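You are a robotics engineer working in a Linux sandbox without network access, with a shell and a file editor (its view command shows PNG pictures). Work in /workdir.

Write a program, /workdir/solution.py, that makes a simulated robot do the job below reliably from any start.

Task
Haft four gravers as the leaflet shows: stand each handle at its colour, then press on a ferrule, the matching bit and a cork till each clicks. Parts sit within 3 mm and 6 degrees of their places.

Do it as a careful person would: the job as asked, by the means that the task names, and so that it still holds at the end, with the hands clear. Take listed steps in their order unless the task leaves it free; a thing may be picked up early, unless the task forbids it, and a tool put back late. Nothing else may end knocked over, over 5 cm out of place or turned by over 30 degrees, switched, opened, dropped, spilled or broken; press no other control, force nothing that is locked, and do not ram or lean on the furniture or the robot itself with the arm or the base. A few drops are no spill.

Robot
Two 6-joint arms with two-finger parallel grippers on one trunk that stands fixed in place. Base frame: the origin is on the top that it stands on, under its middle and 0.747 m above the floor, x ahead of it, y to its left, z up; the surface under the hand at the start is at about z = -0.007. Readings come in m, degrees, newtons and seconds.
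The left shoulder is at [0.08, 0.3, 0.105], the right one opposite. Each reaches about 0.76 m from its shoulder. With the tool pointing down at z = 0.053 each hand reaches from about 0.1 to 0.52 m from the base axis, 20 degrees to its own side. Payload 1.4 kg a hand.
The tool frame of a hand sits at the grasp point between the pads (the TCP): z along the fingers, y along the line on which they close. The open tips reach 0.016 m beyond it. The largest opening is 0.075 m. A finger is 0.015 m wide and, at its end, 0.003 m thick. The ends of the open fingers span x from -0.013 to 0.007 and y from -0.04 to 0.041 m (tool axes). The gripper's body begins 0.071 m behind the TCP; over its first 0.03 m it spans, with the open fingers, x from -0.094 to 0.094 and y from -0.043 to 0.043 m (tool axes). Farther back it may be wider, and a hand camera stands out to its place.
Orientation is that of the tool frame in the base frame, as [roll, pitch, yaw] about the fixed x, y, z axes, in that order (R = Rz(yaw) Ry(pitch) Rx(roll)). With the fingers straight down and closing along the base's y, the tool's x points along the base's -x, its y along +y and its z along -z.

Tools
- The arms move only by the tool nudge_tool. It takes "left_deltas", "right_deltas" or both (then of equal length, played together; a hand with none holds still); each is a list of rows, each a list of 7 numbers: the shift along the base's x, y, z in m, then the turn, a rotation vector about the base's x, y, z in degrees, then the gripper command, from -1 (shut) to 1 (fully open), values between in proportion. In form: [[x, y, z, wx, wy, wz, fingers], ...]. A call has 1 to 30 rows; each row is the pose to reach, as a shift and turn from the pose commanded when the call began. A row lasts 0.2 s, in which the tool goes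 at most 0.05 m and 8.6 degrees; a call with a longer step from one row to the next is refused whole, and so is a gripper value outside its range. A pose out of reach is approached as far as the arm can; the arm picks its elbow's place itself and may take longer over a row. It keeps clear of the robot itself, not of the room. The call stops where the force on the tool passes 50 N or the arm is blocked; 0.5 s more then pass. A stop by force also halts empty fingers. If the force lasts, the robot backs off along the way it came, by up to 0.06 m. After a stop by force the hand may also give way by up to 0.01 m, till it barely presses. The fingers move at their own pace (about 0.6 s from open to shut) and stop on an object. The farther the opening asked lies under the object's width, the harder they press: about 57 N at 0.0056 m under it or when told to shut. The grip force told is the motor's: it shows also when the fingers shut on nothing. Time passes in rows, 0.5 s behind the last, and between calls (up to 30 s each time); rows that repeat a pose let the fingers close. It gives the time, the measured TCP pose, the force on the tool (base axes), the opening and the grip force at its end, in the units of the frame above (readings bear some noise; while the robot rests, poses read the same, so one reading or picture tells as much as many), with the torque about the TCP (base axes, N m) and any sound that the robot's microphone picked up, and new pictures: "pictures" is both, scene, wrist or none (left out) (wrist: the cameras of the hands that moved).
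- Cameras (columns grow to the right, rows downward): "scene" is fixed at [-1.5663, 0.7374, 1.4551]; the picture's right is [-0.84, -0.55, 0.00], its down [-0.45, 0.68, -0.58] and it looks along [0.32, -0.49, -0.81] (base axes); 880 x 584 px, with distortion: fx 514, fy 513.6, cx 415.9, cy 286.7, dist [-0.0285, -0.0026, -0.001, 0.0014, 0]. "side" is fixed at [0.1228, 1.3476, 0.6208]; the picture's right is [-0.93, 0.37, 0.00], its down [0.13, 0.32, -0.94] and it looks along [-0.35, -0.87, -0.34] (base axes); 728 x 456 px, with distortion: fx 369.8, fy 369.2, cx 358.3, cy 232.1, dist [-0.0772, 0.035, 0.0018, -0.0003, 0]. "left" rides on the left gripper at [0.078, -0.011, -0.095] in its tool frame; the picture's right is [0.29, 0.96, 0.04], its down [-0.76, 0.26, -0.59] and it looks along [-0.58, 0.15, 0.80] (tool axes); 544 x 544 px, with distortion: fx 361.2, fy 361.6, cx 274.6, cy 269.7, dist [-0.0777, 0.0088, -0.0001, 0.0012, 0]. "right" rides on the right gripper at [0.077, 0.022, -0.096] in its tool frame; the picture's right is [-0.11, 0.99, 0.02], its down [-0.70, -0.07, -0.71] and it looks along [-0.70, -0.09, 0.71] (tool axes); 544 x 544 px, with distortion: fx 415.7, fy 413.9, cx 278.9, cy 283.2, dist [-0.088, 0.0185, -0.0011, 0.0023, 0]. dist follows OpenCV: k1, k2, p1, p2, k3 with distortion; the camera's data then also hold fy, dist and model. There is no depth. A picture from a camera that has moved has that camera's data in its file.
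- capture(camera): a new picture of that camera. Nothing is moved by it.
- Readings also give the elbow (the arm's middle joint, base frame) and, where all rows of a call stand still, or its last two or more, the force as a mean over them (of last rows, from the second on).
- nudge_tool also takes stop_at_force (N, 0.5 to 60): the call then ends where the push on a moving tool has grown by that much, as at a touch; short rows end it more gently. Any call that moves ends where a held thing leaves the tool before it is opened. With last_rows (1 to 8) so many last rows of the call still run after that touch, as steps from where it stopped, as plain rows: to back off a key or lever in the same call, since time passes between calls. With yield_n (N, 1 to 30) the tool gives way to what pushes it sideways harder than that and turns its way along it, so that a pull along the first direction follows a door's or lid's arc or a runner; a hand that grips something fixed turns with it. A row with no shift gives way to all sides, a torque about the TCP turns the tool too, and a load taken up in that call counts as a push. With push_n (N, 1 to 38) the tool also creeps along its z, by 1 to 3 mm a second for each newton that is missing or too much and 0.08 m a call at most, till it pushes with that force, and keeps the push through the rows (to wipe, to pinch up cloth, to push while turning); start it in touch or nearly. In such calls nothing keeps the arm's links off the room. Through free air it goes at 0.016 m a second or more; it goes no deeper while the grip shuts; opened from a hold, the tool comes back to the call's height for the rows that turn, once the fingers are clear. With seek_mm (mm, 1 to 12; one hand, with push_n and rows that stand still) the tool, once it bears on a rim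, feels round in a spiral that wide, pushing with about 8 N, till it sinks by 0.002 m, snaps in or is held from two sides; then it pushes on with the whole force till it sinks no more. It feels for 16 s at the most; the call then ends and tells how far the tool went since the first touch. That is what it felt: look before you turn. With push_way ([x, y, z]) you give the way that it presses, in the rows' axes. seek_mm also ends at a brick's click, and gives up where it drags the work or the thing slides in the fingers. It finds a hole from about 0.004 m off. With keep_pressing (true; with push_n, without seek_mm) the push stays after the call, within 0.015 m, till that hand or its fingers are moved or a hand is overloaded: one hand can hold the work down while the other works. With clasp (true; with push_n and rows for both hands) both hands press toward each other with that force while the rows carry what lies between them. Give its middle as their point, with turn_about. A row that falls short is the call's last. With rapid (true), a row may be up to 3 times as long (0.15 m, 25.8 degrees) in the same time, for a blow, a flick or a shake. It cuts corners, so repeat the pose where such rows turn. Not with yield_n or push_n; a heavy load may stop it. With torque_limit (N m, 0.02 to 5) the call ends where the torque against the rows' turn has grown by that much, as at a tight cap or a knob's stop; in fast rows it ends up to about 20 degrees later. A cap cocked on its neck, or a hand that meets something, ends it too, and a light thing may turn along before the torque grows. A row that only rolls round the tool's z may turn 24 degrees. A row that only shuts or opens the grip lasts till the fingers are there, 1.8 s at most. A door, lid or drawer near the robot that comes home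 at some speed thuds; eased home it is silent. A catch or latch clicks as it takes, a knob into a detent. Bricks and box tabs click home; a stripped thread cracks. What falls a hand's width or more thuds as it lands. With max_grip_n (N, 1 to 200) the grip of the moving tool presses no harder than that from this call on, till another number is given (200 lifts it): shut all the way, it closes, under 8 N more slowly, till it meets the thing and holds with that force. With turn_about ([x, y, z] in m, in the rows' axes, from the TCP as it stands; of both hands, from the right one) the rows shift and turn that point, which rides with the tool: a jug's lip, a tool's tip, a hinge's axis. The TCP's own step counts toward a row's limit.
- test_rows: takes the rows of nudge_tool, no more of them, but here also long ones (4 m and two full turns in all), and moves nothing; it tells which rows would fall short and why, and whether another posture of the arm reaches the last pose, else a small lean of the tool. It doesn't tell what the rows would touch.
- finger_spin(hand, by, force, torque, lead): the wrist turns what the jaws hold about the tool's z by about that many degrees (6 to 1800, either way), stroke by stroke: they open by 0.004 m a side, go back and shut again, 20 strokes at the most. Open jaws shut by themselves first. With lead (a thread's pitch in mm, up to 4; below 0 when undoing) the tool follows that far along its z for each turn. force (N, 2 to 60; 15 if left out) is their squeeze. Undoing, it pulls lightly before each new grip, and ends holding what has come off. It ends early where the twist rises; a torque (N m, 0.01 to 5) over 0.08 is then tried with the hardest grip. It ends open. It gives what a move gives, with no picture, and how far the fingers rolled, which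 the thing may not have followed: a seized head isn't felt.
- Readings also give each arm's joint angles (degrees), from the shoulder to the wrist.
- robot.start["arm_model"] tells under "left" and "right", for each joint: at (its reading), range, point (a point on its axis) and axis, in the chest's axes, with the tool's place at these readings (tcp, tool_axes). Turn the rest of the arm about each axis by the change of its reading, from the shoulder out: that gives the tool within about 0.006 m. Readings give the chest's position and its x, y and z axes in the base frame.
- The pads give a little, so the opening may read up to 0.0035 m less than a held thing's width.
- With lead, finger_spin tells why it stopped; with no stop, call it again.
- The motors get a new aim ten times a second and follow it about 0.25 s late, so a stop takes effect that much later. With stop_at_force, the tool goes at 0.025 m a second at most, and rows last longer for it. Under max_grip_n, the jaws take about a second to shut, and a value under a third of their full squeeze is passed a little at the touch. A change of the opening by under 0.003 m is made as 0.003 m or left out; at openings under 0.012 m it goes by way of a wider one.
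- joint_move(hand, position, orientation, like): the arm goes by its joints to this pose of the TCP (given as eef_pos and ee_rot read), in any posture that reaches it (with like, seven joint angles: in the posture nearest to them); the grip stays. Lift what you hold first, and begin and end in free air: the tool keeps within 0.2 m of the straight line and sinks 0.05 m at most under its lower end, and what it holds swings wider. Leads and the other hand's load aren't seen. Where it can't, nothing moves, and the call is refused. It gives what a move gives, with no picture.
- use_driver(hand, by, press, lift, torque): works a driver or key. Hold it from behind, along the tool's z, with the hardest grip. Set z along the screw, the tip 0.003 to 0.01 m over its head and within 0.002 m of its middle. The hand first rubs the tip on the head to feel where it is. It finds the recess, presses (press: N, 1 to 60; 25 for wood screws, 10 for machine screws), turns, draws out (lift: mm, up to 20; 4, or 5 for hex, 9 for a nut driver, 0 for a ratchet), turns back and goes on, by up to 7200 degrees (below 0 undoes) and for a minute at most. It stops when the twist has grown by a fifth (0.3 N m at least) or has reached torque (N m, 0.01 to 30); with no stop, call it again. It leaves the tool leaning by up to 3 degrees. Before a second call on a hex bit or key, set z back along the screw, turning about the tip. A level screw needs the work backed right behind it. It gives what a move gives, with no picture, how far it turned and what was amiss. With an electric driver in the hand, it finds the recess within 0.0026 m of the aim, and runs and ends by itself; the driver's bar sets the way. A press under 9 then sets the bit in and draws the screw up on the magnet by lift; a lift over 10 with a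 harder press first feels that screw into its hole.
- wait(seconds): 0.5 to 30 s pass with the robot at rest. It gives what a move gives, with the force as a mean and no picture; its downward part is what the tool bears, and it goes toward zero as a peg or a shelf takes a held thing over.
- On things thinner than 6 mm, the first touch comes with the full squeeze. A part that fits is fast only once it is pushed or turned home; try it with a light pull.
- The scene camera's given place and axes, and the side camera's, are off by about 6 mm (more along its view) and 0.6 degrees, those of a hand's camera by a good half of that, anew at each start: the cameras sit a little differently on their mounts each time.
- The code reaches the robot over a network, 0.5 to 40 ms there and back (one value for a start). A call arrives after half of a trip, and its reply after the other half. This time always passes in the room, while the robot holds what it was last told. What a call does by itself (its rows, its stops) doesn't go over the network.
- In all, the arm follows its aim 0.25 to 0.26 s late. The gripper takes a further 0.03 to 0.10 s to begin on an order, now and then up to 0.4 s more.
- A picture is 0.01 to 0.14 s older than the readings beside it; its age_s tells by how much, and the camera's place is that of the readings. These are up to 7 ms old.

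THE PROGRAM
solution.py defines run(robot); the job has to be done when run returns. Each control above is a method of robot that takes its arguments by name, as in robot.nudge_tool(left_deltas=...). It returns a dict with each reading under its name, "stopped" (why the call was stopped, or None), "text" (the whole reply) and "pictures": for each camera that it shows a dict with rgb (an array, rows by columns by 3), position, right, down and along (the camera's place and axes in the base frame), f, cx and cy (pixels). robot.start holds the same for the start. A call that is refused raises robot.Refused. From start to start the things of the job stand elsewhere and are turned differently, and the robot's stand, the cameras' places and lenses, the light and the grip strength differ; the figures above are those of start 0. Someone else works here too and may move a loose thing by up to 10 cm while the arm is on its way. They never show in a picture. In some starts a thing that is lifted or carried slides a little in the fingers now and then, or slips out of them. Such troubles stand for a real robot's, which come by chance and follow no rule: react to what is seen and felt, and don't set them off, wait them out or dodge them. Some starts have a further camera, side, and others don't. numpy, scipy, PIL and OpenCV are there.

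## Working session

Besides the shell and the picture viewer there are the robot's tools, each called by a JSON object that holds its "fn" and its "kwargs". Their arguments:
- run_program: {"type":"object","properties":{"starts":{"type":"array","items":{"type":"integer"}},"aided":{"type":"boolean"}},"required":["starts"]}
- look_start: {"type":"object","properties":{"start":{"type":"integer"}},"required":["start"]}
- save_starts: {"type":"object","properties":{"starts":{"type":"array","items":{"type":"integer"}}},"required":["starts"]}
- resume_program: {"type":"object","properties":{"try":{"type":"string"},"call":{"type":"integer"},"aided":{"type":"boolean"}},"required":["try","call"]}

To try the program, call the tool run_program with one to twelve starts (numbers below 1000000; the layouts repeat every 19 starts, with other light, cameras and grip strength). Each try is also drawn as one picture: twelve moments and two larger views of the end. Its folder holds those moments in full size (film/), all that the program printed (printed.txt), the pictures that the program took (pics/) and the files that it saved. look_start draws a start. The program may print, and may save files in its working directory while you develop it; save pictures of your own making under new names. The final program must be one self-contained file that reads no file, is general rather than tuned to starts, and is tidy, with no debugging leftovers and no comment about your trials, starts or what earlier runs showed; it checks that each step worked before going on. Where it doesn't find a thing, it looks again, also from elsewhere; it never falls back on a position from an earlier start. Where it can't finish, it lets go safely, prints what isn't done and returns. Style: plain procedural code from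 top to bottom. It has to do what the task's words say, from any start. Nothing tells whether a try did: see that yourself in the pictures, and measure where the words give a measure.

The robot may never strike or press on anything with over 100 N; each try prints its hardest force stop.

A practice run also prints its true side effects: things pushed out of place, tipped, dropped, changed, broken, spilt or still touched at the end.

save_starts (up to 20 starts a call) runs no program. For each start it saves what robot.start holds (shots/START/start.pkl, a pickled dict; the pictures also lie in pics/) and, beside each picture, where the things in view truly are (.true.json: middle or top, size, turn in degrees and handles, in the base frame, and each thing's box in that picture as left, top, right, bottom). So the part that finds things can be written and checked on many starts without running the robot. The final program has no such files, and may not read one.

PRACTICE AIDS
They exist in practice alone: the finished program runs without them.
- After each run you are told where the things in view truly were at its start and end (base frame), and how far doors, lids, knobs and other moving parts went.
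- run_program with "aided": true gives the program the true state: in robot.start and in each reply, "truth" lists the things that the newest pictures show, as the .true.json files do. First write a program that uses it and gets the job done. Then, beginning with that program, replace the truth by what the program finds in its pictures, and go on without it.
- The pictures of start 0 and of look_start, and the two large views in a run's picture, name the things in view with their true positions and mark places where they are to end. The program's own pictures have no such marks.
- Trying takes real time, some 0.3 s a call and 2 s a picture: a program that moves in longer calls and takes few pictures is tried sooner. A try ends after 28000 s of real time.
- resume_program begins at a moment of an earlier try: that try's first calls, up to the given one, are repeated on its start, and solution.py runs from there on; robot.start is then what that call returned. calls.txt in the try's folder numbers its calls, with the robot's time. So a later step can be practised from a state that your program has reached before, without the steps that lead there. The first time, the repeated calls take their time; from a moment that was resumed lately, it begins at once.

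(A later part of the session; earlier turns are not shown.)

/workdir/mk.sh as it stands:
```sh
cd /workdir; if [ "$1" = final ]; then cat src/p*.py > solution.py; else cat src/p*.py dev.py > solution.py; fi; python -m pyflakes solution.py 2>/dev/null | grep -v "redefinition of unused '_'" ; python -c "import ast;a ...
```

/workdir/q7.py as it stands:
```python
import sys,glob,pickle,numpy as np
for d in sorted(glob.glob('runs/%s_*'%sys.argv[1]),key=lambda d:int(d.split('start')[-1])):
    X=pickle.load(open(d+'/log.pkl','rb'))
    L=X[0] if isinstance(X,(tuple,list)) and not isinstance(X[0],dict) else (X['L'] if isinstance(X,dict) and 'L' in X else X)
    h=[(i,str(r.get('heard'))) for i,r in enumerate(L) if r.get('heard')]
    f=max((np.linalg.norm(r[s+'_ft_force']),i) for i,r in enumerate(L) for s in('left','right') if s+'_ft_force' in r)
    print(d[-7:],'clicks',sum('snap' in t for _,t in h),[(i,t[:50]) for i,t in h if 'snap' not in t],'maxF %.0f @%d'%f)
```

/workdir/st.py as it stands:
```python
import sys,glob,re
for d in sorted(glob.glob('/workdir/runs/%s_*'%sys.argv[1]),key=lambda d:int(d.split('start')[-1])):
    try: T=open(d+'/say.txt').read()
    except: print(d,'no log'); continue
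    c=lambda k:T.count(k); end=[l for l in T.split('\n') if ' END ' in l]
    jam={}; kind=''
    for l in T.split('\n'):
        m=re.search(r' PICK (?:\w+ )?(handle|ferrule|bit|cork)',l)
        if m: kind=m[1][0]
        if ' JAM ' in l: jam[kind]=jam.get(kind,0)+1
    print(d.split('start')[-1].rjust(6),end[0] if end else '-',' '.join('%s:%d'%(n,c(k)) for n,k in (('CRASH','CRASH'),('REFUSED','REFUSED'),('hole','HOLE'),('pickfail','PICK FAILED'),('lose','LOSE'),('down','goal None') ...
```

{"fn": "run_program", "kwargs": {"starts": [83,92,93,94,95,96,97,98,99,100,101,102]}}

```text
start 83: the program ran to its end; ended at 1154 s after 650 calls; force stops 0; side effects: none; picture: runs/032_start83/film.png
truly, at the start (base frame, m): red banded handle middle [0.298, 0.14, 0.039], turned -76.0 degrees; blue banded handle middle [0.228, 0.083, 0.039], turned 9.0 degrees; green banded handle middle [0.349, 0.153, 0.039], turned -76.0 degrees; yellow banded handle middle [0.247, 0.127, 0.039], turned -76.0 degrees; red banded bit middle [0.342, -0.24, 0.054], turned -76.0 degrees; cork guard middle [0.378, 0.114, 0.013], turned 173.0 degrees; blue banded bit middle [0.443, -0.215, 0.054], turned -38.0 degrees; cork guard middle [0.332, 0.097, 0.013], turned -122.0 degrees; green banded bit middle [0.291, -0.253, 0.054], turned -137.0 degrees; cork guard middle [0.479, -0.177, 0.002], turned -155.0 degrees; yellow banded bit middle [0.392, -0.228, 0.054], turned 15.0 degrees; cork guard middle [0.471, -0.015, 0.002], turned 109.0 degrees; graver parts board middle [0.32, -0.05, 0.01], turned -76.0 degrees; iron hafting holder middle [0.32, -0.05, 0.018], turned -76.0 degrees; graver leaflet middle [0.594, 0.027, 0.127], turned -74.0 degrees; red bell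 box middle [0.342, 0.389, -0.226], turned -76.0 degrees
truly, at the end (base frame, m): red banded handle middle [0.306, 0.027, 0.046], turned -120.0 degrees; blue banded handle middle [0.319, -0.024, 0.046], turned 39.0 degrees; green banded handle middle [0.332, -0.074, 0.046], turned -105.0 degrees; yellow banded handle middle [0.344, -0.124, 0.046], turned -92.0 degrees; brass ferrule middle [0.332, -0.074, 0.074], turned -46.0 degrees; red banded bit middle [0.306, 0.027, 0.108], turned 0.0 degrees; cork guard middle [0.344, -0.124, 0.148], turned -112.0 degrees; blue banded bit middle [0.319, -0.024, 0.108], turned -7.0 degrees; cork guard middle [0.332, -0.074, 0.148], turned 139.0 degrees; brass ferrule middle [0.306, 0.027, 0.074], turned -60.0 degrees; green banded bit middle [0.332, -0.074, 0.108], turned -107.0 degrees; cork guard middle [0.319, -0.023, 0.148], turned -53.0 degrees; brass ferrule middle [0.344, -0.124, 0.074], turned -17.0 degrees; yellow banded bit middle [0.344, -0.124, 0.108], turned 106.0 degrees; cork guard middle [0.306, 0.027, 0.148], turned -167.0 degrees; graver parts board middle [0.32, -0.05, 0.01], turned -76.0 degrees
All four gravers are hafted.

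start 92: the program ran to its end; ended at 1136 s after 639 calls; force stops 0; side effects: none; picture: runs/032_start92/film.png
truly, at the start (base frame, m): red banded handle middle [0.37, 0.211, 0.037], turned -93.0 degrees; blue banded handle middle [0.318, 0.157, 0.037], turned -49.0 degrees; green banded handle middle [0.423, 0.209, 0.037], turned -93.0 degrees; yellow banded handle middle [0.273, 0.162, 0.037], turned 122.0 degrees; cork guard middle [0.388, 0.169, 0.011], turned -26.0 degrees; blue banded bit middle [0.353, -0.176, 0.053], turned 65.0 degrees; cork guard middle [0.443, 0.159, 0.011], turned -69.0 degrees; green banded bit middle [0.406, -0.178, 0.053], turned 99.0 degrees; cork guard middle [0.463, -0.032, 0.003], turned 9.0 degrees; yellow banded bit middle [0.246, -0.171, 0.053], turned 43.0 degrees; cork guard middle [0.458, -0.17, 0.0], turned -112.0 degrees; iron hafting holder middle [0.335, 0.019, 0.016], turned -93.0 degrees; graver parts board middle [0.335, 0.019, 0.008], turned -93.0 degrees; graver leaflet middle [0.601, -0.014, 0.124], turned -90.0 degrees; red tape gun middle [0.384, -0.332, -0.237], turned 13.0 degrees; label feeder middle [0.367, 0.388, -0.229], turned -93.0 degrees
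truly, at the end (base frame, m): red banded handle middle [0.343, 0.098, 0.045], turned -107.0 degrees; blue banded handle middle [0.341, 0.045, 0.045], turned -78.0 degrees; green banded handle middle [0.338, -0.009, 0.045], turned -123.0 degrees; yellow banded handle middle [0.336, -0.062, 0.045], turned 107.0 degrees; brass ferrule middle [0.343, 0.098, 0.073], turned -46.0 degrees; red banded bit middle [0.343, 0.098, 0.108], turned -122.0 degrees; cork guard middle [0.343, 0.098, 0.148], turned 75.0 degrees; blue banded bit middle [0.341, 0.045, 0.108], turned 25.0 degrees; cork guard middle [0.338, -0.008, 0.148], turned -91.0 degrees; green banded bit middle [0.338, -0.008, 0.108], turned 157.0 degrees; cork guard middle [0.336, -0.062, 0.148], turned -111.0 degrees; yellow banded bit middle [0.336, -0.062, 0.108], turned 43.0 degrees; cork guard middle [0.341, 0.045, 0.149], turned -136.0 degrees; iron hafting holder middle [0.335, 0.019, 0.016], turned -93.0 degrees; graver parts board middle [0.335, 0.019, 0.008], turned -93.0 degrees; label feeder middle [0.367, 0.388, -0.229], turned -93.0 degrees
truly, parts that move: brown carton front bottom flap turns from 90 (shut) to 0 (open) degrees: 0 at the start, 0 to 0 on the way, 0 at the end; brown carton left bottom flap turns from 90 (shut) to 0 (open) degrees: 0 at the start, 0 to 0 on the way, 0 at the end
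The ferrule slipped out of the fingers.
The cork slipped out of the fingers.
All four gravers are hafted.

start 93: the program ran to its end; ended at 891 s after 545 calls; force stops 0; side effects: none; picture: runs/032_start93/film.png
truly, at the start (base frame, m): red banded handle middle [0.331, 0.159, 0.036], turned 126.0 degrees; blue banded handle middle [0.208, 0.126, 0.036], turned -21.0 degrees; green banded handle middle [0.358, 0.212, 0.036], turned -80.0 degrees; yellow banded handle middle [0.254, 0.194, 0.036], turned -80.0 degrees; red banded bit middle [0.427, -0.165, 0.051], turned 69.0 degrees; cork guard middle [0.278, 0.15, 0.01], turned 149.0 degrees; blue banded bit middle [0.271, -0.193, 0.051], turned 120.0 degrees; cork guard middle [0.346, 0.285, -0.001], turned -35.0 degrees; green banded bit middle [0.364, -0.196, 0.048], turned -4.0 degrees; cork guard middle [0.454, -0.002, -0.001], turned -78.0 degrees; yellow banded bit middle [0.323, -0.184, 0.051], turned 153.0 degrees; cork guard middle [0.47, -0.112, -0.001], turned 14.0 degrees; graver leaflet middle [0.616, -0.075, 0.123], turned -80.0 degrees; iron hafting holder middle [0.315, 0.01, 0.015], turned -80.0 degrees; graver parts board middle [0.315, 0.01, 0.007], turned -80.0 degrees; red tape gun middle [0.458, -0.359, -0.238], turned 6.0 degrees
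truly, at the end (base frame, m): red banded handle middle [0.305, 0.089, 0.043], turned 112.0 degrees; blue banded handle middle [0.314, 0.037, 0.043], turned -51.0 degrees; green banded handle middle [0.324, -0.016, 0.043], turned -111.0 degrees; yellow banded handle middle [0.333, -0.068, 0.043], turned -112.0 degrees; brass ferrule middle [0.305, 0.089, 0.071], turned -64.0 degrees; red banded bit middle [0.305, 0.089, 0.106], turned 39.0 degrees; cork guard middle [0.324, -0.014, 0.146], turned 164.0 degrees; brass ferrule middle [0.314, 0.037, 0.071], turned -65.0 degrees; blue banded bit middle [0.314, 0.037, 0.106], turned -150.0 degrees; cork guard middle [0.305, 0.089, 0.146], turned -108.0 degrees; brass ferrule middle [0.333, -0.068, 0.071], turned -7.0 degrees; green banded bit middle [0.324, -0.015, 0.106], turned 71.0 degrees; cork guard middle [0.314, 0.036, 0.146], turned -166.0 degrees; yellow banded bit middle [0.334, -0.067, 0.106], turned -134.0 degrees; cork guard middle [0.334, -0.067, 0.146], turned 19.0 degrees; label feeder middle [0.264, 0.377, -0.23], turned -80.0 degrees
All four gravers are hafted.

start 94: the program ran to its end; ended at 1029 s after 569 calls; force stops 0; side effects: none; picture: runs/032_start94/film.png
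truly, at the start (base frame, m): red banded handle middle [0.281, 0.217, 0.035], turned -76.0 degrees; blue banded handle middle [0.132, 0.147, 0.024], turned -110.0 degrees; green banded handle middle [0.22, 0.143, 0.035], turned 123.0 degrees; yellow banded handle middle [0.341, 0.193, 0.035], turned -23.0 degrees; red banded bit middle [0.27, -0.173, 0.05], turned -13.0 degrees; cork guard middle [0.311, 0.162, 0.01], turned 117.0 degrees; blue banded bit middle [0.321, -0.161, 0.05], turned 6.0 degrees; cork guard middle [0.372, 0.072, 0.014], turned -76.0 degrees; green banded bit middle [0.371, -0.149, 0.05], turned -96.0 degrees; cork guard middle [0.42, 0.065, -0.001], turned 23.0 degrees; brass ferrule middle [0.246, -0.065, 0.008], turned -76.0 degrees; yellow banded bit middle [0.421, -0.136, 0.05], turned -119.0 degrees; cork guard middle [0.416, -0.174, 0.01], turned 92.0 degrees; iron hafting holder middle [0.301, 0.028, 0.015], turned -76.0 degrees; graver parts board middle [0.301, 0.028, 0.007], turned -76.0 degrees; graver leaflet middle [0.572, 0.012, 0.124], turned -73.0 degrees
truly, at the end (base frame, m): red banded handle middle [0.287, 0.104, 0.043], turned -93.0 degrees; blue banded handle middle [0.3, 0.054, 0.043], turned -141.0 degrees; green banded handle middle [0.312, 0.004, 0.043], turned 93.0 degrees; yellow banded handle middle [0.325, -0.047, 0.043], turned -53.0 degrees; brass ferrule middle [0.287, 0.104, 0.07], turned -61.0 degrees; red banded bit middle [0.287, 0.104, 0.104], turned -43.0 degrees; cork guard middle [0.287, 0.104, 0.144], turned 77.0 degrees; brass ferrule middle [0.3, 0.054, 0.07], turned -46.0 degrees; blue banded bit middle [0.3, 0.053, 0.104], turned 30.0 degrees; cork guard middle [0.325, -0.047, 0.144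], turned -165.0 degrees; green banded bit middle [0.312, 0.004, 0.104], turned -67.0 degrees; cork guard middle [0.312, 0.004, 0.144], turned 91.0 degrees; brass ferrule middle [0.325, -0.047, 0.07], turned -61.0 degrees; yellow banded bit middle [0.325, -0.047, 0.104], turned -104.0 degrees; cork guard middle [0.3, 0.053, 0.144], turned 177.0 degrees; iron hafting holder middle [0.301, 0.027, 0.015], turned -76.0 degrees
All four gravers are hafted.

start 95: the program ran to its end; ended at 1015 s after 570 calls; force stops 0; side effects: none; picture: runs/032_start95/film.png
truly, at the start (base frame, m): red banded handle middle [0.342, 0.188, 0.038], turned -81.0 degrees; blue banded handle middle [0.159, 0.216, 0.027], turned 36.0 degrees; green banded handle middle [0.394, 0.196, 0.038], turned -81.0 degrees; yellow banded handle middle [0.289, 0.18, 0.038], turned -81.0 degrees; red banded bit middle [0.347, -0.202, 0.054], turned -81.0 degrees; blue banded bit middle [0.297, -0.231, 0.051], turned 72.0 degrees; cork guard middle [0.422, 0.032, 0.016], turned -81.0 degrees; green banded bit middle [0.442, -0.207, 0.051], turned 108.0 degrees; cork guard middle [0.485, -0.072, 0.001], turned -76.0 degrees; yellow banded bit middle [0.399, -0.194, 0.054], turned -81.0 degrees; cork guard middle [0.492, -0.125, 0.001], turned -166.0 degrees; graver parts board middle [0.344, -0.007, 0.009], turned -81.0 degrees; iron hafting holder middle [0.344, -0.007, 0.017], turned -81.0 degrees; graver leaflet middle [0.624, -0.035, 0.126], turned -83.0 degrees; label feeder middle [0.305, 0.361, -0.228], turned -81.0 degrees; red tape gun middle [0.468, -0.375, -0.236], turned 3.0 degrees
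truly, at the end (base frame, m): red banded handle middle [0.338, 0.072, 0.046], turned -127.0 degrees; blue banded handle middle [0.346, 0.02, 0.046], turned 36.0 degrees; green banded handle middle [0.354, -0.032, 0.046], turned -112.0 degrees; yellow banded handle middle [0.362, -0.085, 0.046], turned -112.0 degrees; brass ferrule middle [0.346, 0.02, 0.074], turned -144.0 degrees; red banded bit middle [0.338, 0.072, 0.109], turned -37.0 degrees; cork guard middle [0.338, 0.072, 0.149], turned 59.0 degrees; brass ferrule middle [0.338, 0.072, 0.074], turned -126.0 degrees; blue banded bit middle [0.346, 0.02, 0.109], turned 86.0 degrees; cork guard middle [0.362, -0.085, 0.149], turned -173.0 degrees; brass ferrule middle [0.354, -0.032, 0.074], turned -126.0 degrees; green banded bit middle [0.354, -0.032, 0.109], turned 169.0 degrees; cork guard middle [0.346, 0.02, 0.149], turned 145.0 degrees; brass ferrule middle [0.362, -0.085, 0.074], turned -141.0 degrees; yellow banded bit middle [0.362, -0.085, 0.109], turned -67.0 degrees; cork guard middle [0.354, -0.032, 0.149], turned 164.0 degrees
truly, parts that move: brown carton left bottom flap turns from 90 (shut) to 0 (open) degrees: 0 at the start, 0 to 0 on the way, 0 at the end; brown carton back wall turns from 90 (shut) to 0 (open) degrees: 178 at the start, 178 to 178 on the way, 178 at the end; brown carton front bottom flap turns from 90 (shut) to 0 (open) degrees: 0 at the start, 0 to 0 on the way, 0 at the end; brown carton back bottom flap turns from 90 (shut) to 0 (open) degrees: 0 at the start, 0 to 0 on the way, 0 at the end
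All four gravers are hafted.

start 96: the program ran to its end; ended at 973 s after 552 calls; force stops 0; side effects: none; picture: runs/032_start96/film.png
truly, at the start (base frame, m): red banded handle middle [0.295, 0.151, 0.041], turned -77.0 degrees; blue banded handle middle [0.238, 0.072, 0.041], turned 100.0 degrees; green banded handle middle [0.346, 0.163, 0.041], turned -77.0 degrees; yellow banded handle middle [0.244, 0.139, 0.041], turned -77.0 degrees; red banded bit middle [0.328, -0.23, 0.056], turned -77.0 degrees; cork guard middle [0.406, 0.115, 0.005], turned 12.0 degrees; blue banded bit middle [0.43, -0.207, 0.056], turned -77.0 degrees; cork guard middle [0.29, 0.1, 0.016], turned 96.0 degrees; green banded bit middle [0.278, -0.241, 0.056], turned 8.0 degrees; cork guard middle [0.486, -0.264, 0.005], turned -28.0 degrees; yellow banded bit middle [0.383, -0.24, 0.054], turned 74.0 degrees; cork guard middle [0.443, -0.052, 0.005], turned 175.0 degrees; graver parts board middle [0.312, -0.039, 0.012], turned -77.0 degrees; iron hafting holder middle [0.312, -0.039, 0.02], turned -77.0 degrees; graver leaflet middle [0.569, -0.031, 0.129], turned -77.0 degrees; red tape gun middle [0.445, -0.375, -0.232], turned 5.0 degrees
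truly, at the end (base frame, m): red banded handle middle [0.298, 0.038, 0.049], turned 86.0 degrees; blue banded handle middle [0.31, -0.013, 0.049], turned 57.0 degrees; green banded handle middle [0.322, -0.064, 0.049], turned -121.0 degrees; yellow banded handle middle [0.333, -0.115, 0.049], turned -107.0 degrees; brass ferrule middle [0.298, 0.038, 0.076], turned -42.0 degrees; red banded bit middle [0.298, 0.038, 0.111], turned -137.0 degrees; cork guard middle [0.322, -0.063, 0.15], turned 49.0 degrees; brass ferrule middle [0.31, -0.013, 0.076], turned -61.0 degrees; blue banded bit middle [0.31, -0.013, 0.11], turned -48.0 degrees; cork guard middle [0.334, -0.114, 0.15], turned 126.0 degrees; brass ferrule middle [0.322, -0.064, 0.076], turned -76.0 degrees; green banded bit middle [0.322, -0.064, 0.11], turned 53.0 degrees; cork guard middle [0.31, -0.013, 0.15], turned 163.0 degrees; brass ferrule middle [0.333, -0.115, 0.076], turned -92.0 degrees; yellow banded bit middle [0.333, -0.115, 0.111], turned 90.0 degrees; cork guard middle [0.298, 0.038, 0.15], turned 90.0 degrees
truly, parts that move: brown carton left wall turns from 90 (shut) to 0 (open) degrees: 2 at the start, 2 to 2 on the way, 2 at the end; brown carton left bottom flap turns from 90 (shut) to 0 (open) degrees: 0 at the start, 0 to 0 on the way, 0 at the end; brown carton front bottom flap turns from 90 (shut) to 0 (open) degrees: 0 at the start, 0 to 0 on the way, 0 at the end; brown carton back bottom flap turns from 90 (shut) to 0 (open) degrees: 0 at the start, 0 to 0 on the way, 0 at the end
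All four gravers are hafted.

start 97: the program ran to its end; ended at 980 s after 595 calls; force stops 0; side effects: none; picture: runs/032_start97/film.png
truly, at the start (base frame, m): red banded handle middle [0.344, 0.122, 0.04], turned 41.0 degrees; blue banded handle middle [0.199, 0.195, 0.04], turned -86.0 degrees; green banded handle middle [0.351, 0.206, 0.04], turned -86.0 degrees; yellow banded handle middle [0.25, 0.199, 0.04], turned -86.0 degrees; red banded bit middle [0.276, -0.17, 0.054], turned 13.0 degrees; cork guard middle [0.284, 0.158, 0.015], turned 120.0 degrees; brass ferrule middle [0.213, 0.036, 0.013], turned -86.0 degrees; blue banded bit middle [0.33, -0.19, 0.052], turned -46.0 degrees; cork guard middle [0.192, 0.137, 0.015], turned 113.0 degrees; brass ferrule middle [0.216, -0.014, 0.013], turned -86.0 degrees; green banded bit middle [0.225, -0.174, 0.054], turned 34.0 degrees; brass ferrule middle [0.22, -0.065, 0.013], turned -86.0 degrees; yellow banded bit middle [0.378, -0.163, 0.054], turned 137.0 degrees; cork guard middle [0.439, -0.024, 0.004], turned 71.0 degrees; iron hafting holder middle [0.288, 0.016, 0.019], turned -86.0 degrees; graver leaflet middle [0.565, -0.025, 0.129], turned -85.0 degrees
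truly, at the end (base frame, m): red banded handle middle [0.287, 0.092, 0.047], turned 25.0 degrees; blue banded handle middle [0.291, 0.042, 0.047], turned -145.0 degrees; green banded handle middle [0.295, -0.009, 0.047], turned -115.0 degrees; yellow banded handle middle [0.299, -0.06, 0.047], turned -116.0 degrees; brass ferrule middle [0.291, 0.042, 0.074], turned -56.0 degrees; red banded bit middle [0.287, 0.092, 0.107], turned -17.0 degrees; cork guard middle [0.295, -0.009, 0.146], turned 159.0 degrees; brass ferrule middle [0.287, 0.092, 0.074], turned -60.0 degrees; blue banded bit middle [0.291, 0.042, 0.107], turned -1.0 degrees; cork guard middle [0.291, 0.042, 0.146], turned 164.0 degrees; green banded bit middle [0.295, -0.009, 0.107], turned 20.0 degrees; cork guard middle [0.287, 0.092, 0.146], turned -70.0 degrees; yellow banded bit middle [0.299, -0.059, 0.107], turned 107.0 degrees; iron hafting holder middle [0.288, 0.016, 0.019], turned -86.0 degrees; label feeder middle [0.278, 0.386, -0.224], turned -86.0 degrees; graver parts board middle [0.289, 0.016, 0.011], turned -86.0 degrees
The cork slipped out of the fingers.
All four gravers are hafted.

start 98: the program ran to its end; ended at 1116 s after 619 calls; force stops 0; side effects: none; picture: runs/032_start98/film.png
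truly, at the start (base frame, m): red banded handle middle [0.273, 0.117, 0.04], turned -87.0 degrees; blue banded handle middle [0.168, 0.111, 0.04], turned -87.0 degrees; green banded handle middle [0.355, 0.079, 0.04], turned 19.0 degrees; yellow banded handle middle [0.22, 0.114, 0.04], turned -87.0 degrees; red banded bit middle [0.242, -0.266, 0.055], turned -32.0 degrees; cork guard middle [0.334, 0.009, 0.018], turned -87.0 degrees; blue banded bit middle [0.347, -0.26, 0.055], turned -87.0 degrees; yellow banded bit middle [0.167, -0.268, 0.053], turned 159.0 degrees; cork guard middle [0.363, -0.066, 0.015], turned -175.0 degrees; graver parts board middle [0.257, -0.074, 0.011], turned -87.0 degrees; iron hafting holder middle [0.257, -0.074, 0.019], turned -87.0 degrees; graver leaflet middle [0.532, -0.045, 0.128], turned -90.0 degrees; address label middle [0.226, 0.295, -0.187], turned -87.0 degrees; red bell box middle [0.363, 0.353, -0.225], turned -87.0 degrees; teal lamp box middle [0.369, 0.253, -0.233], turned -87.0 degrees; purple incense box middle [0.451, 0.308, -0.245], turned -87.0 degrees
truly, at the end (base frame, m): red banded handle middle [0.258, 0.005, 0.048], turned -103.0 degrees; blue banded handle middle [0.261, -0.047, 0.048], turned -72.0 degrees; green banded handle middle [0.264, -0.1, 0.048], turned -13.0 degrees; yellow banded handle middle [0.267, -0.152, 0.048], turned -100.0 degrees; red banded bit middle [0.258, 0.004, 0.11], turned 30.0 degrees; cork guard middle [0.267, -0.152, 0.15], turned -39.0 degrees; blue banded bit middle [0.261, -0.047, 0.11], turned -43.0 degrees; cork guard middle [0.264, -0.1, 0.15], turned -165.0 degrees; green banded bit middle [0.264, -0.1, 0.11], turned 8.0 degrees; cork guard middle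 [0.258, 0.004, 0.15], turned -163.0 degrees; yellow banded bit middle [0.267, -0.152, 0.11], turned -138.0 degrees; cork guard middle [0.261, -0.047, 0.15], turned 104.0 degrees; graver parts board middle [0.258, -0.074, 0.011], turned -87.0 degrees; iron hafting holder middle [0.258, -0.074, 0.019], turned -87.0 degrees; address label middle [0.226, 0.295, -0.187], turned -87.0 degrees; label feeder middle [0.252, 0.296, -0.225], turned -87.0 degrees
All four gravers are hafted.

start 99: the program ran to its end; ended at 1193 s after 665 calls; force stops 0; side effects: none; picture: runs/032_start99/film.png
truly, at the start (base frame, m): red banded handle middle [0.242, 0.2, 0.038], turned 156.0 degrees; blue banded handle middle [0.348, 0.2, 0.038], turned -101.0 degrees; green banded handle middle [0.453, 0.333, 0.007], turned 153.0 degrees; yellow banded handle middle [0.299, 0.249, 0.038], turned -101.0 degrees; brass ferrule middle [0.23, 0.151, 0.01], turned -101.0 degrees; red banded bit middle [0.278, -0.146, 0.053], turned 1.0 degrees; cork guard middle [0.382, 0.121, 0.016], turned -101.0 degrees; brass ferrule middle [0.22, 0.1, 0.01], turned -101.0 degrees; blue banded bit middle [0.328, -0.139, 0.053], turned -101.0 degrees; cork guard middle [0.371, 0.07, 0.016], turned -101.0 degrees; brass ferrule middle [0.21, 0.05, 0.01], turned -101.0 degrees; green banded bit middle [0.176, -0.109, 0.053], turned -156.0 degrees; cork guard middle [0.309, -0.22, 0.002], turned 30.0 degrees; brass ferrule middle [0.2, -0.001, 0.01], turned -101.0 degrees; yellow banded bit middle [0.226, -0.119, 0.053], turned -89.0 degrees; cork guard middle [0.395, -0.118, 0.002], turned 171.0 degrees
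truly, at the end (base frame, m): red banded handle middle [0.309, 0.136, 0.045], turned 154.0 degrees; blue banded handle middle [0.299, 0.085, 0.045], turned -131.0 degrees; green banded handle middle [0.288, 0.034, 0.045], turned -5.0 degrees; yellow banded handle middle [0.278, -0.017, 0.045], turned -147.0 degrees; brass ferrule middle [0.309, 0.136, 0.072], turned -89.0 degrees; red banded bit middle [0.309, 0.135, 0.106], turned -57.0 degrees; cork guard middle [0.299, 0.085, 0.146], turned -42.0 degrees; brass ferrule middle [0.278, -0.017, 0.072], turned -42.0 degrees; blue banded bit middle [0.299, 0.085, 0.106], turned -41.0 degrees; cork guard middle [0.309, 0.135, 0.146], turned -40.0 degrees; brass ferrule middle [0.299, 0.085, 0.072], turned -57.0 degrees; green banded bit middle [0.288, 0.034, 0.106], turned -170.0 degrees; cork guard middle [0.278, -0.017, 0.146], turned -74.0 degrees; brass ferrule middle [0.288, 0.034, 0.072], turned -70.0 degrees; yellow banded bit middle [0.278, -0.017, 0.106], turned -29.0 degrees; cork guard middle [0.288, 0.033, 0.146], turned -142.0 degrees
All four gravers are hafted.

start 100: the program ran to its end; ended at 1009 s after 588 calls; force stops 0; side effects: none; picture: runs/032_start100/film.png
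truly, at the start (base frame, m): red banded handle middle [0.361, 0.185, 0.035], turned -96.0 degrees; blue banded handle middle [0.258, 0.195, 0.035], turned -96.0 degrees; green banded handle middle [0.386, 0.127, 0.035], turned 59.0 degrees; yellow banded handle middle [0.31, 0.19, 0.035], turned -96.0 degrees; cork guard middle [0.404, 0.069, 0.013], turned -96.0 degrees; blue banded bit middle [0.375, -0.196, 0.05], turned 153.0 degrees; cork guard middle [0.399, 0.017, 0.013], turned -96.0 degrees; cork guard middle [0.361, -0.259, -0.002], turned -37.0 degrees; cork guard middle [0.427, -0.233, -0.002], turned -87.0 degrees; graver parts board middle [0.316, 0.0, 0.006], turned -96.0 degrees; iron hafting holder middle [0.316, 0.0, 0.014], turned -96.0 degrees; label feeder middle [0.37, 0.366, -0.23], turned -96.0 degrees; graver leaflet middle [0.59, 0.002, 0.123], turned -90.0 degrees; red bell box middle [0.488, 0.404, -0.23], turned -96.0 degrees; red tape gun middle [0.345, -0.428, -0.239], turned 0.0 degrees; order board middle [0.439, 0.359, -0.274], turned -96.0 degrees
truly, at the end (base frame, m): red banded handle middle [0.33, 0.077, 0.042], turned -129.0 degrees; blue banded handle middle [0.324, 0.025, 0.042], turned -125.0 degrees; green banded handle middle [0.319, -0.027, 0.042], turned 44.0 degrees; yellow banded handle middle [0.313, -0.079, 0.042], turned -127.0 degrees; brass ferrule middle [0.33, 0.077, 0.069], turned -163.0 degrees; red banded bit middle [0.33, 0.077, 0.103], turned -173.0 degrees; cork guard middle [0.33, 0.077, 0.143], turned -101.0 degrees; brass ferrule middle [0.324, 0.025, 0.069], turned -66.0 degrees; blue banded bit middle [0.324, 0.025, 0.103], turned 110.0 degrees; cork guard middle [0.324, 0.025, 0.143],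 turned -111.0 degrees; brass ferrule middle [0.319, -0.027, 0.069], turned -65.0 degrees; green banded bit middle [0.319, -0.027, 0.103], turned -57.0 degrees; cork guard middle [0.313, -0.078, 0.143], turned 156.0 degrees; brass ferrule middle [0.313, -0.079, 0.069], turned -97.0 degrees; yellow banded bit middle [0.313, -0.078, 0.103], turned 147.0 degrees; cork guard middle [0.319, -0.027, 0.143], turned 170.0 degrees
truly, parts that move: brown carton back bottom flap turns from 90 (shut) to 0 (open) degrees: 0 at the start, 0 to 0 on the way, 0 at the end
The yellow bit slipped out of the fingers.
All four gravers are hafted.

start 101: the program ran to its end; ended at 996 s after 575 calls; force stops 0; side effects: none; picture: runs/032_start101/film.png
truly, at the start (base frame, m): red banded handle middle [0.288, 0.12, 0.039], turned -84.0 degrees; blue banded handle middle [0.253, 0.067, 0.039], turned 13.0 degrees; green banded handle middle [0.364, 0.091, 0.039], turned 159.0 degrees; yellow banded handle middle [0.19, 0.067, 0.039], turned -136.0 degrees; red banded bit middle [0.33, -0.261, 0.054], turned 107.0 degrees; cork guard middle [0.355, 0.014, 0.017], turned -84.0 degrees; blue banded bit middle [0.277, -0.267, 0.054], turned -98.0 degrees; cork guard middle [0.361, -0.038, 0.017], turned -84.0 degrees; green banded bit middle [0.382, -0.255, 0.054], turned 137.0 degrees; cork guard middle [0.424, -0.154, 0.002], turned -38.0 degrees; yellow banded bit middle [0.225, -0.272, 0.054], turned -128.0 degrees; graver leaflet middle [0.552, -0.088, 0.126], turned -82.0 degrees; graver parts board middle [0.283, -0.073, 0.009], turned -84.0 degrees; iron hafting holder middle [0.283, -0.073, 0.018], turned -84.0 degrees; red bell box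 middle [0.366, 0.358, -0.227], turned -84.0 degrees; purple incense box middle [0.456, 0.318, -0.246], turned -84.0 degrees
truly, at the end (base frame, m): red banded handle middle [0.28, 0.005, 0.046], turned -99.0 degrees; blue banded handle middle [0.285, -0.047, 0.046], turned -16.0 degrees; green banded handle middle [0.291, -0.1, 0.046], turned 131.0 degrees; yellow banded handle middle [0.297, -0.151, 0.046], turned -137.0 degrees; red banded bit middle [0.28, 0.005, 0.108], turned 136.0 degrees; cork guard middle [0.28, 0.005, 0.149], turned -97.0 degrees; blue banded bit middle [0.285, -0.047, 0.108], turned -141.0 degrees; cork guard middle [0.297, -0.151, 0.149], turned -158.0 degrees; green banded bit middle [0.291, -0.1, 0.108], turned -178.0 degrees; cork guard middle [0.285, -0.047, 0.149], turned 161.0 degrees; yellow banded bit middle [0.297, -0.151, 0.108], turned -82.0 degrees; cork guard middle [0.291, -0.1, 0.149], turned 45.0 degrees; graver parts board middle [0.283, -0.073, 0.009], turned -84.0 degrees; iron hafting holder middle [0.283, -0.074, 0.018], turned -84.0 degrees; label feeder middle [0.258, 0.296, -0.227], turned -84.0 degrees; red bell box middle [0.366, 0.358, -0.227], turned -84.0 degrees
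truly, parts that move: brown carton back bottom flap turns from 90 (shut) to 0 (open) degrees: 0 at the start, 0 to 0 on the way, 0 at the end
All four gravers are hafted.

start 102: the program ran to its end; ended at 1042 s after 595 calls; force stops 0; side effects: none; picture: runs/032_start102/film.png
truly, at the start (base frame, m): red banded handle middle [0.298, 0.14, 0.039], turned -76.0 degrees; blue banded handle middle [0.228, 0.083, 0.039], turned 9.0 degrees; green banded handle middle [0.349, 0.153, 0.039], turned -76.0 degrees; yellow banded handle middle [0.247, 0.127, 0.039], turned -76.0 degrees; red banded bit middle [0.342, -0.24, 0.054], turned -76.0 degrees; cork guard middle [0.378, 0.114, 0.013], turned 173.0 degrees; blue banded bit middle [0.443, -0.215, 0.054], turned -38.0 degrees; cork guard middle [0.332, 0.097, 0.013], turned -122.0 degrees; green banded bit middle [0.291, -0.253, 0.054], turned -137.0 degrees; cork guard middle [0.479, -0.177, 0.002], turned -155.0 degrees; yellow banded bit middle [0.392, -0.228, 0.054], turned 15.0 degrees; cork guard middle [0.471, -0.015, 0.002], turned 109.0 degrees; graver parts board middle [0.32, -0.05, 0.01], turned -76.0 degrees; iron hafting holder middle [0.32, -0.05, 0.018], turned -76.0 degrees; graver leaflet middle [0.594, 0.027, 0.127], turned -74.0 degrees; red bell box middle [0.342, 0.389, -0.226], turned -76.0 degrees
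truly, at the end (base frame, m): red banded handle middle [0.305, 0.028, 0.046], turned -120.0 degrees; blue banded handle middle [0.318, -0.023, 0.046], turned -6.0 degrees; green banded handle middle [0.331, -0.074, 0.046], turned -106.0 degrees; yellow banded handle middle [0.344, -0.124, 0.046], turned -88.0 degrees; brass ferrule middle [0.305, 0.028, 0.074], turned -60.0 degrees; red banded bit middle [0.305, 0.028, 0.108], turned -30.0 degrees; cork guard middle [0.344, -0.124, 0.148], turned -72.0 degrees; blue banded bit middle [0.318, -0.023, 0.108], turned -7.0 degrees; cork guard middle [0.331, -0.073, 0.148], turned 170.0 degrees; brass ferrule middle [0.331, -0.074, 0.074], turned -105.0 degrees; green banded bit middle [0.331, -0.074, 0.108], turned -123.0 degrees; cork guard middle [0.318, -0.023, 0.148], turned 165.0 degrees; brass ferrule middle [0.344, -0.124, 0.074], turned -149.0 degrees; yellow banded bit middle [0.344, -0.124, 0.108], turned 31.0 degrees; cork guard middle [0.305, 0.028, 0.148], turned -164.0 degrees; graver parts board middle [0.32, -0.05, 0.01], turned -76.0 degrees
All four gravers are hafted.
```

```bash
cd /workdir && python st.py 032 | cut -c1-200; python q7.py 032; for s in 92 97 100; do echo == $s; grep -B4 -A3 "left the tool" runs/032_start$s/say.txt | cut -c1-150; done; echo == 83; awk '$1>=478 && $1<=530' runs/032_start83/say.txt | grep -v look | cut -c1-170
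```

```text
    83 650 END 1153.6 [4, 4, 4, 4] cpu 124 hole:2 lose:1 down:1 jam {'f': 5, 'c': 2}
    92 639 END 1136.5 [4, 4, 4, 4] cpu 118 hole:3 pickfail:1 lose:4 down:2 thud:1 slip:2 stop:2 jam {'f': 4, 'b': 1}
    93 545 END 891.4 [4, 4, 4, 4] cpu 70 hole:1 jam {'f': 1, 'b': 2}
    94 569 END 1029.0 [4, 4, 4, 4] cpu 107 hole:2 pickfail:1 lose:2 down:1 jam {}
    95 570 END 1014.7 [4, 4, 4, 4] cpu 94 hole:1 pickfail:1 lose:1 jam {}
    96 552 END 973.2 [4, 4, 4, 4] cpu 96 hole:3 pickfail:1 lose:1 down:1 early:1 jam {'h': 1, 'f': 1}
    97 595 END 979.7 [4, 4, 4, 4] cpu 75 hole:2 lose:1 thud:1 slip:1 stop:1 jam {'f': 5}
    98 619 END 1115.7 [4, 4, 4, 4] cpu 109 hole:4 pickfail:2 lose:4 down:2 jam {'h': 2}
    99 665 END 1192.6 [4, 4, 4, 4] cpu 128 hole:2 pickfail:1 lose:5 down:4 jam {'f': 3, 'b': 6}
   100 588 END 1009.5 [4, 4, 4, 4] cpu 85 hole:2 pickfail:1 lose:3 slip:1 stop:1 reachf:1 jam {'f': 2, 'b': 2}
   101 575 END 996.4 [4, 4, 4, 4] cpu 93 hole:1 pickfail:2 lose:1 down:1 jam {'f': 4}
   102 595 END 1041.8 [4, 4, 4, 4] cpu 103 hole:1 pickfail:1 lose:1 jam {'f': 5}
start83 clicks 12 [] maxF 25 @280
start92 clicks 12 [(266, 'thud')] maxF 25 @251
start93 clicks 12 [] maxF 23 @160
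start94 clicks 12 [] maxF 27 @206
start95 clicks 12 [] maxF 22 @379
start96 clicks 12 [] maxF 24 @271
start97 clicks 12 [(513, 'thud')] maxF 24 @302
start98 clicks 12 [] maxF 23 @205
start99 clicks 12 [] maxF 17 @393
tart100 clicks 12 [] maxF 23 @283
tart101 clicks 12 [] maxF 26 @287
tart102 clicks 12 [] maxF 27 @275
== 92
265    hold ['65/71', '65/71'] [-0.2  0.1 -0.3  0.1  0.2 -0. ] 
265   look l b 135/137 h 64/64 res [-0.3 -0.1 -0.2] H [ 0.1 -0.1 -0. ] 
265  picked 0.0175 [-0.8  0.  -1.  -0.  -0.7  0.1]
265  goal 3 cost 2.2 phi 23 z(-105,23) y-0.0
266    !! ['heard: thud', 'stopped in row 6 (left hand): the held thing left the tool; the commanded pose is now the measured one']
266 LOSE ferrule [-75 -67 135]
267 SEARCH ['ferrule'] True
269   look l b 165/165 h 77/77 res [-0.   0.1 -0.1] H [-0.5  0.2  0.1] 
--
528    hold ['30/39', '32/39'] [-0.2  0.6 -0.1 -0.4  0.2  0.3] 5.9
528   look r b 109/114 h 0/0 res [-0.1  0.  -0. ] H [0. 0. 0.] 
528  picked 0.0152 [-0.9  0.1 -0.1  0.  -0.2  0.1]
528  goal None cost 11.2 phi -144 z(-45,29) y0.0
529    !! ['stopped in row 24 (right hand): the held thing left the tool; the commanded pose is now the measured one']
529 LOSE cork [ -70 -123   51]
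530 SEARCH ['cork'] True
533   look r b 190/191 h 90/90 res [-0.   0.1 -0. ] H [ 0.3 -0.4 -0.1] 
== 97
512    hold ['41/52', '40/52'] [-0.2 -0.2  0.1 -0.2  1.2 -0.4] 7.7
512   look r b 107/113 h 0/0 res [ 0.1 -0.   0. ] H [0. 0. 0.] 
512  picked 0.0147 [ 0.   0.1  0.1  0.3  0.7 -0.3]
512  goal 2 cost 4.4 phi -59 z(-15,59) y-0.0
513    !! ['heard: thud', 'stopped in row 17 (right hand): the held thing left the tool; the commanded pose is now the measured one']
513 LOSE cork [ 48 -85 207]
514 SEARCH ['cork'] True
517   look r b 190/190 h 118/119 res [ 0.3 -0.  -0.2] H [-0.4  0.7 -0.1] 
== 100
382   look l b 198/204 h 75/77 res [ 0.1 -0.1  0.2] H [0.1 0.3 0. ] 
382 PICK yellow bit [  20 -259    1] right cost 5.1 phi -60 z(90,43) y-0.0 [11.3 14.2] t 645.4 plan 0s
385   look r b 280/323 h 36/57 res [-0.1  0.1 -0.1] H [ 0.1 -0.2  0.1] 
385    fit measure_loose yellow bit 120 223 [ 0.  -2.5 -0.   0.4 -0.  -0.2]
392    !! ['stopped in row 6 (right hand): the held thing left the tool; the commanded pose is now the measured one']
392 LOSE yellow bit [  21 -262   41]
392   REACH FAILED [ -8.7   2.8 122.3  63.3  46.7 -98.4]
393   look r b 294/346 h 40/77 res [ 0.2  0.  -0.2] H [ 0. -0.  0.] 
== 83
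479    !! ['heard: snap']
480  HOME tilt [-0.2 -0.4] trim:(-0.4 -0.1 5.6|1) low:(1.0 -0.0 -2.4|-0) 1:(-0.5 -0.5 -10.2|0) 1:(-0.1 -0.4 -14.6|2) 2:(0.9 0.2 -15.2|4) 3*:(1.2 0.9 -16.3|5) 0:(0.9 0.8 -
485    fit measure_loose cork 51 54 [-0.3  0.1 -0.  -0.   0.   0.7]
487    fit measure_loose cork 49 53 [ 0.1  0.  -0.   0.  -0.1 -0.3]
489    fit measure_loose cork 47 52 [ 0.  -0.2 -0.   0.  -0.   0.6]
489 PICK cork [155  -3  -3] left cost 5.3 phi -60 z(-76,31) y0.0 [16.  11.7] t 844.3 plan 1s
492    fit measure_loose cork 64 75 [-0.2 -0.4 -0.1  0.3  0.1  3.4]
499    hold ['31/43', '44/53'] [-0.2 -1.2 -0.2  0.2  0.2  0.3] 7.4
499  picked 0.0151 [-0.5 -0.  -0.1 -0.5 -0.1  0.2]
499  goal 0 cost 4.2 phi -60 z(16,60) y-0.0
501    hold ['37/43', '36/42'] [-0.1  0.  -0.1 -0.   0.2 -0.1] 11.4
501    fit top_of red bit 82 125 [ 0.6 -0.1  0.  -0.1  0.1  0. ]
503    hold ['40/42', '41/42'] [ 0.1 -0.  -0.   0.   0.   0. ] 15.5
503    fit top_of red bit 96 134 [ 0.5 -0.   0.  -0.1  0.2  0. ]
515    !! ['heard: snap']
518  HOME tilt [ 0.2 -0.1] trim:(-0.9 1.0 6.3|0) low:(-0.1 -0.4 -3.4|-0) 1:(-0.7 0.2 -12.8|0) 1:(-0.2 0.4 -16.4|3) 2:(0.3 1.2 -16.5|3) 3:(0.4 1.4 -16.8|4) 6*:(0.8 1.4 -18
525    fit measure_loose cork 46 55 [ 0.1  0.1 -0.   0.  -0.   0.7]
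527    fit measure_loose cork 44 50 [-0.1 -0.  -0.   0.  -0.  -0. ]
529    fit measure_loose cork 50 55 [ 0.1 -0.  -0.   0.  -0.1 -0.5]
529 PICK cork [ 48 139   8] right cost 9.6 phi -60 z(52,35) y-0.0 [16.   8.8] t 914.8 plan 8s
```

```bash
cd /workdir && sh mk.sh final; grep -n -E "open\(|pickle|imwrite|truth|say\(" solution.py; md5sum solution.py; tail -22 solution.py
```

```text
1943 solution.py
9146bd34f4b086ad06c5ffde131edb68  solution.py
            setbacks += 1
        elif not deliver(plan["hand"], plan["part"]["kind"] == kind):
            setbacks += 1


def clear_hands():
    """Put down what is still held, and park both arms."""
    for hand in 3 * list(SIDE):
        if job[hand]["held"]:
            deliver(hand, False)
        take_turn(OTHER[hand])


def run(robot):
    begin(robot)
    if survey():
        haft_gravers()
        clear_hands()
    else:
        print("The parts board and the holder were not found.")
    undone = [name_of(part) for part in job["parts"] if not is_fitted(part) or part["home"] is None]
    print("Not home: " + ", ".join(undone) if undone else "All four gravers are hafted.")
```

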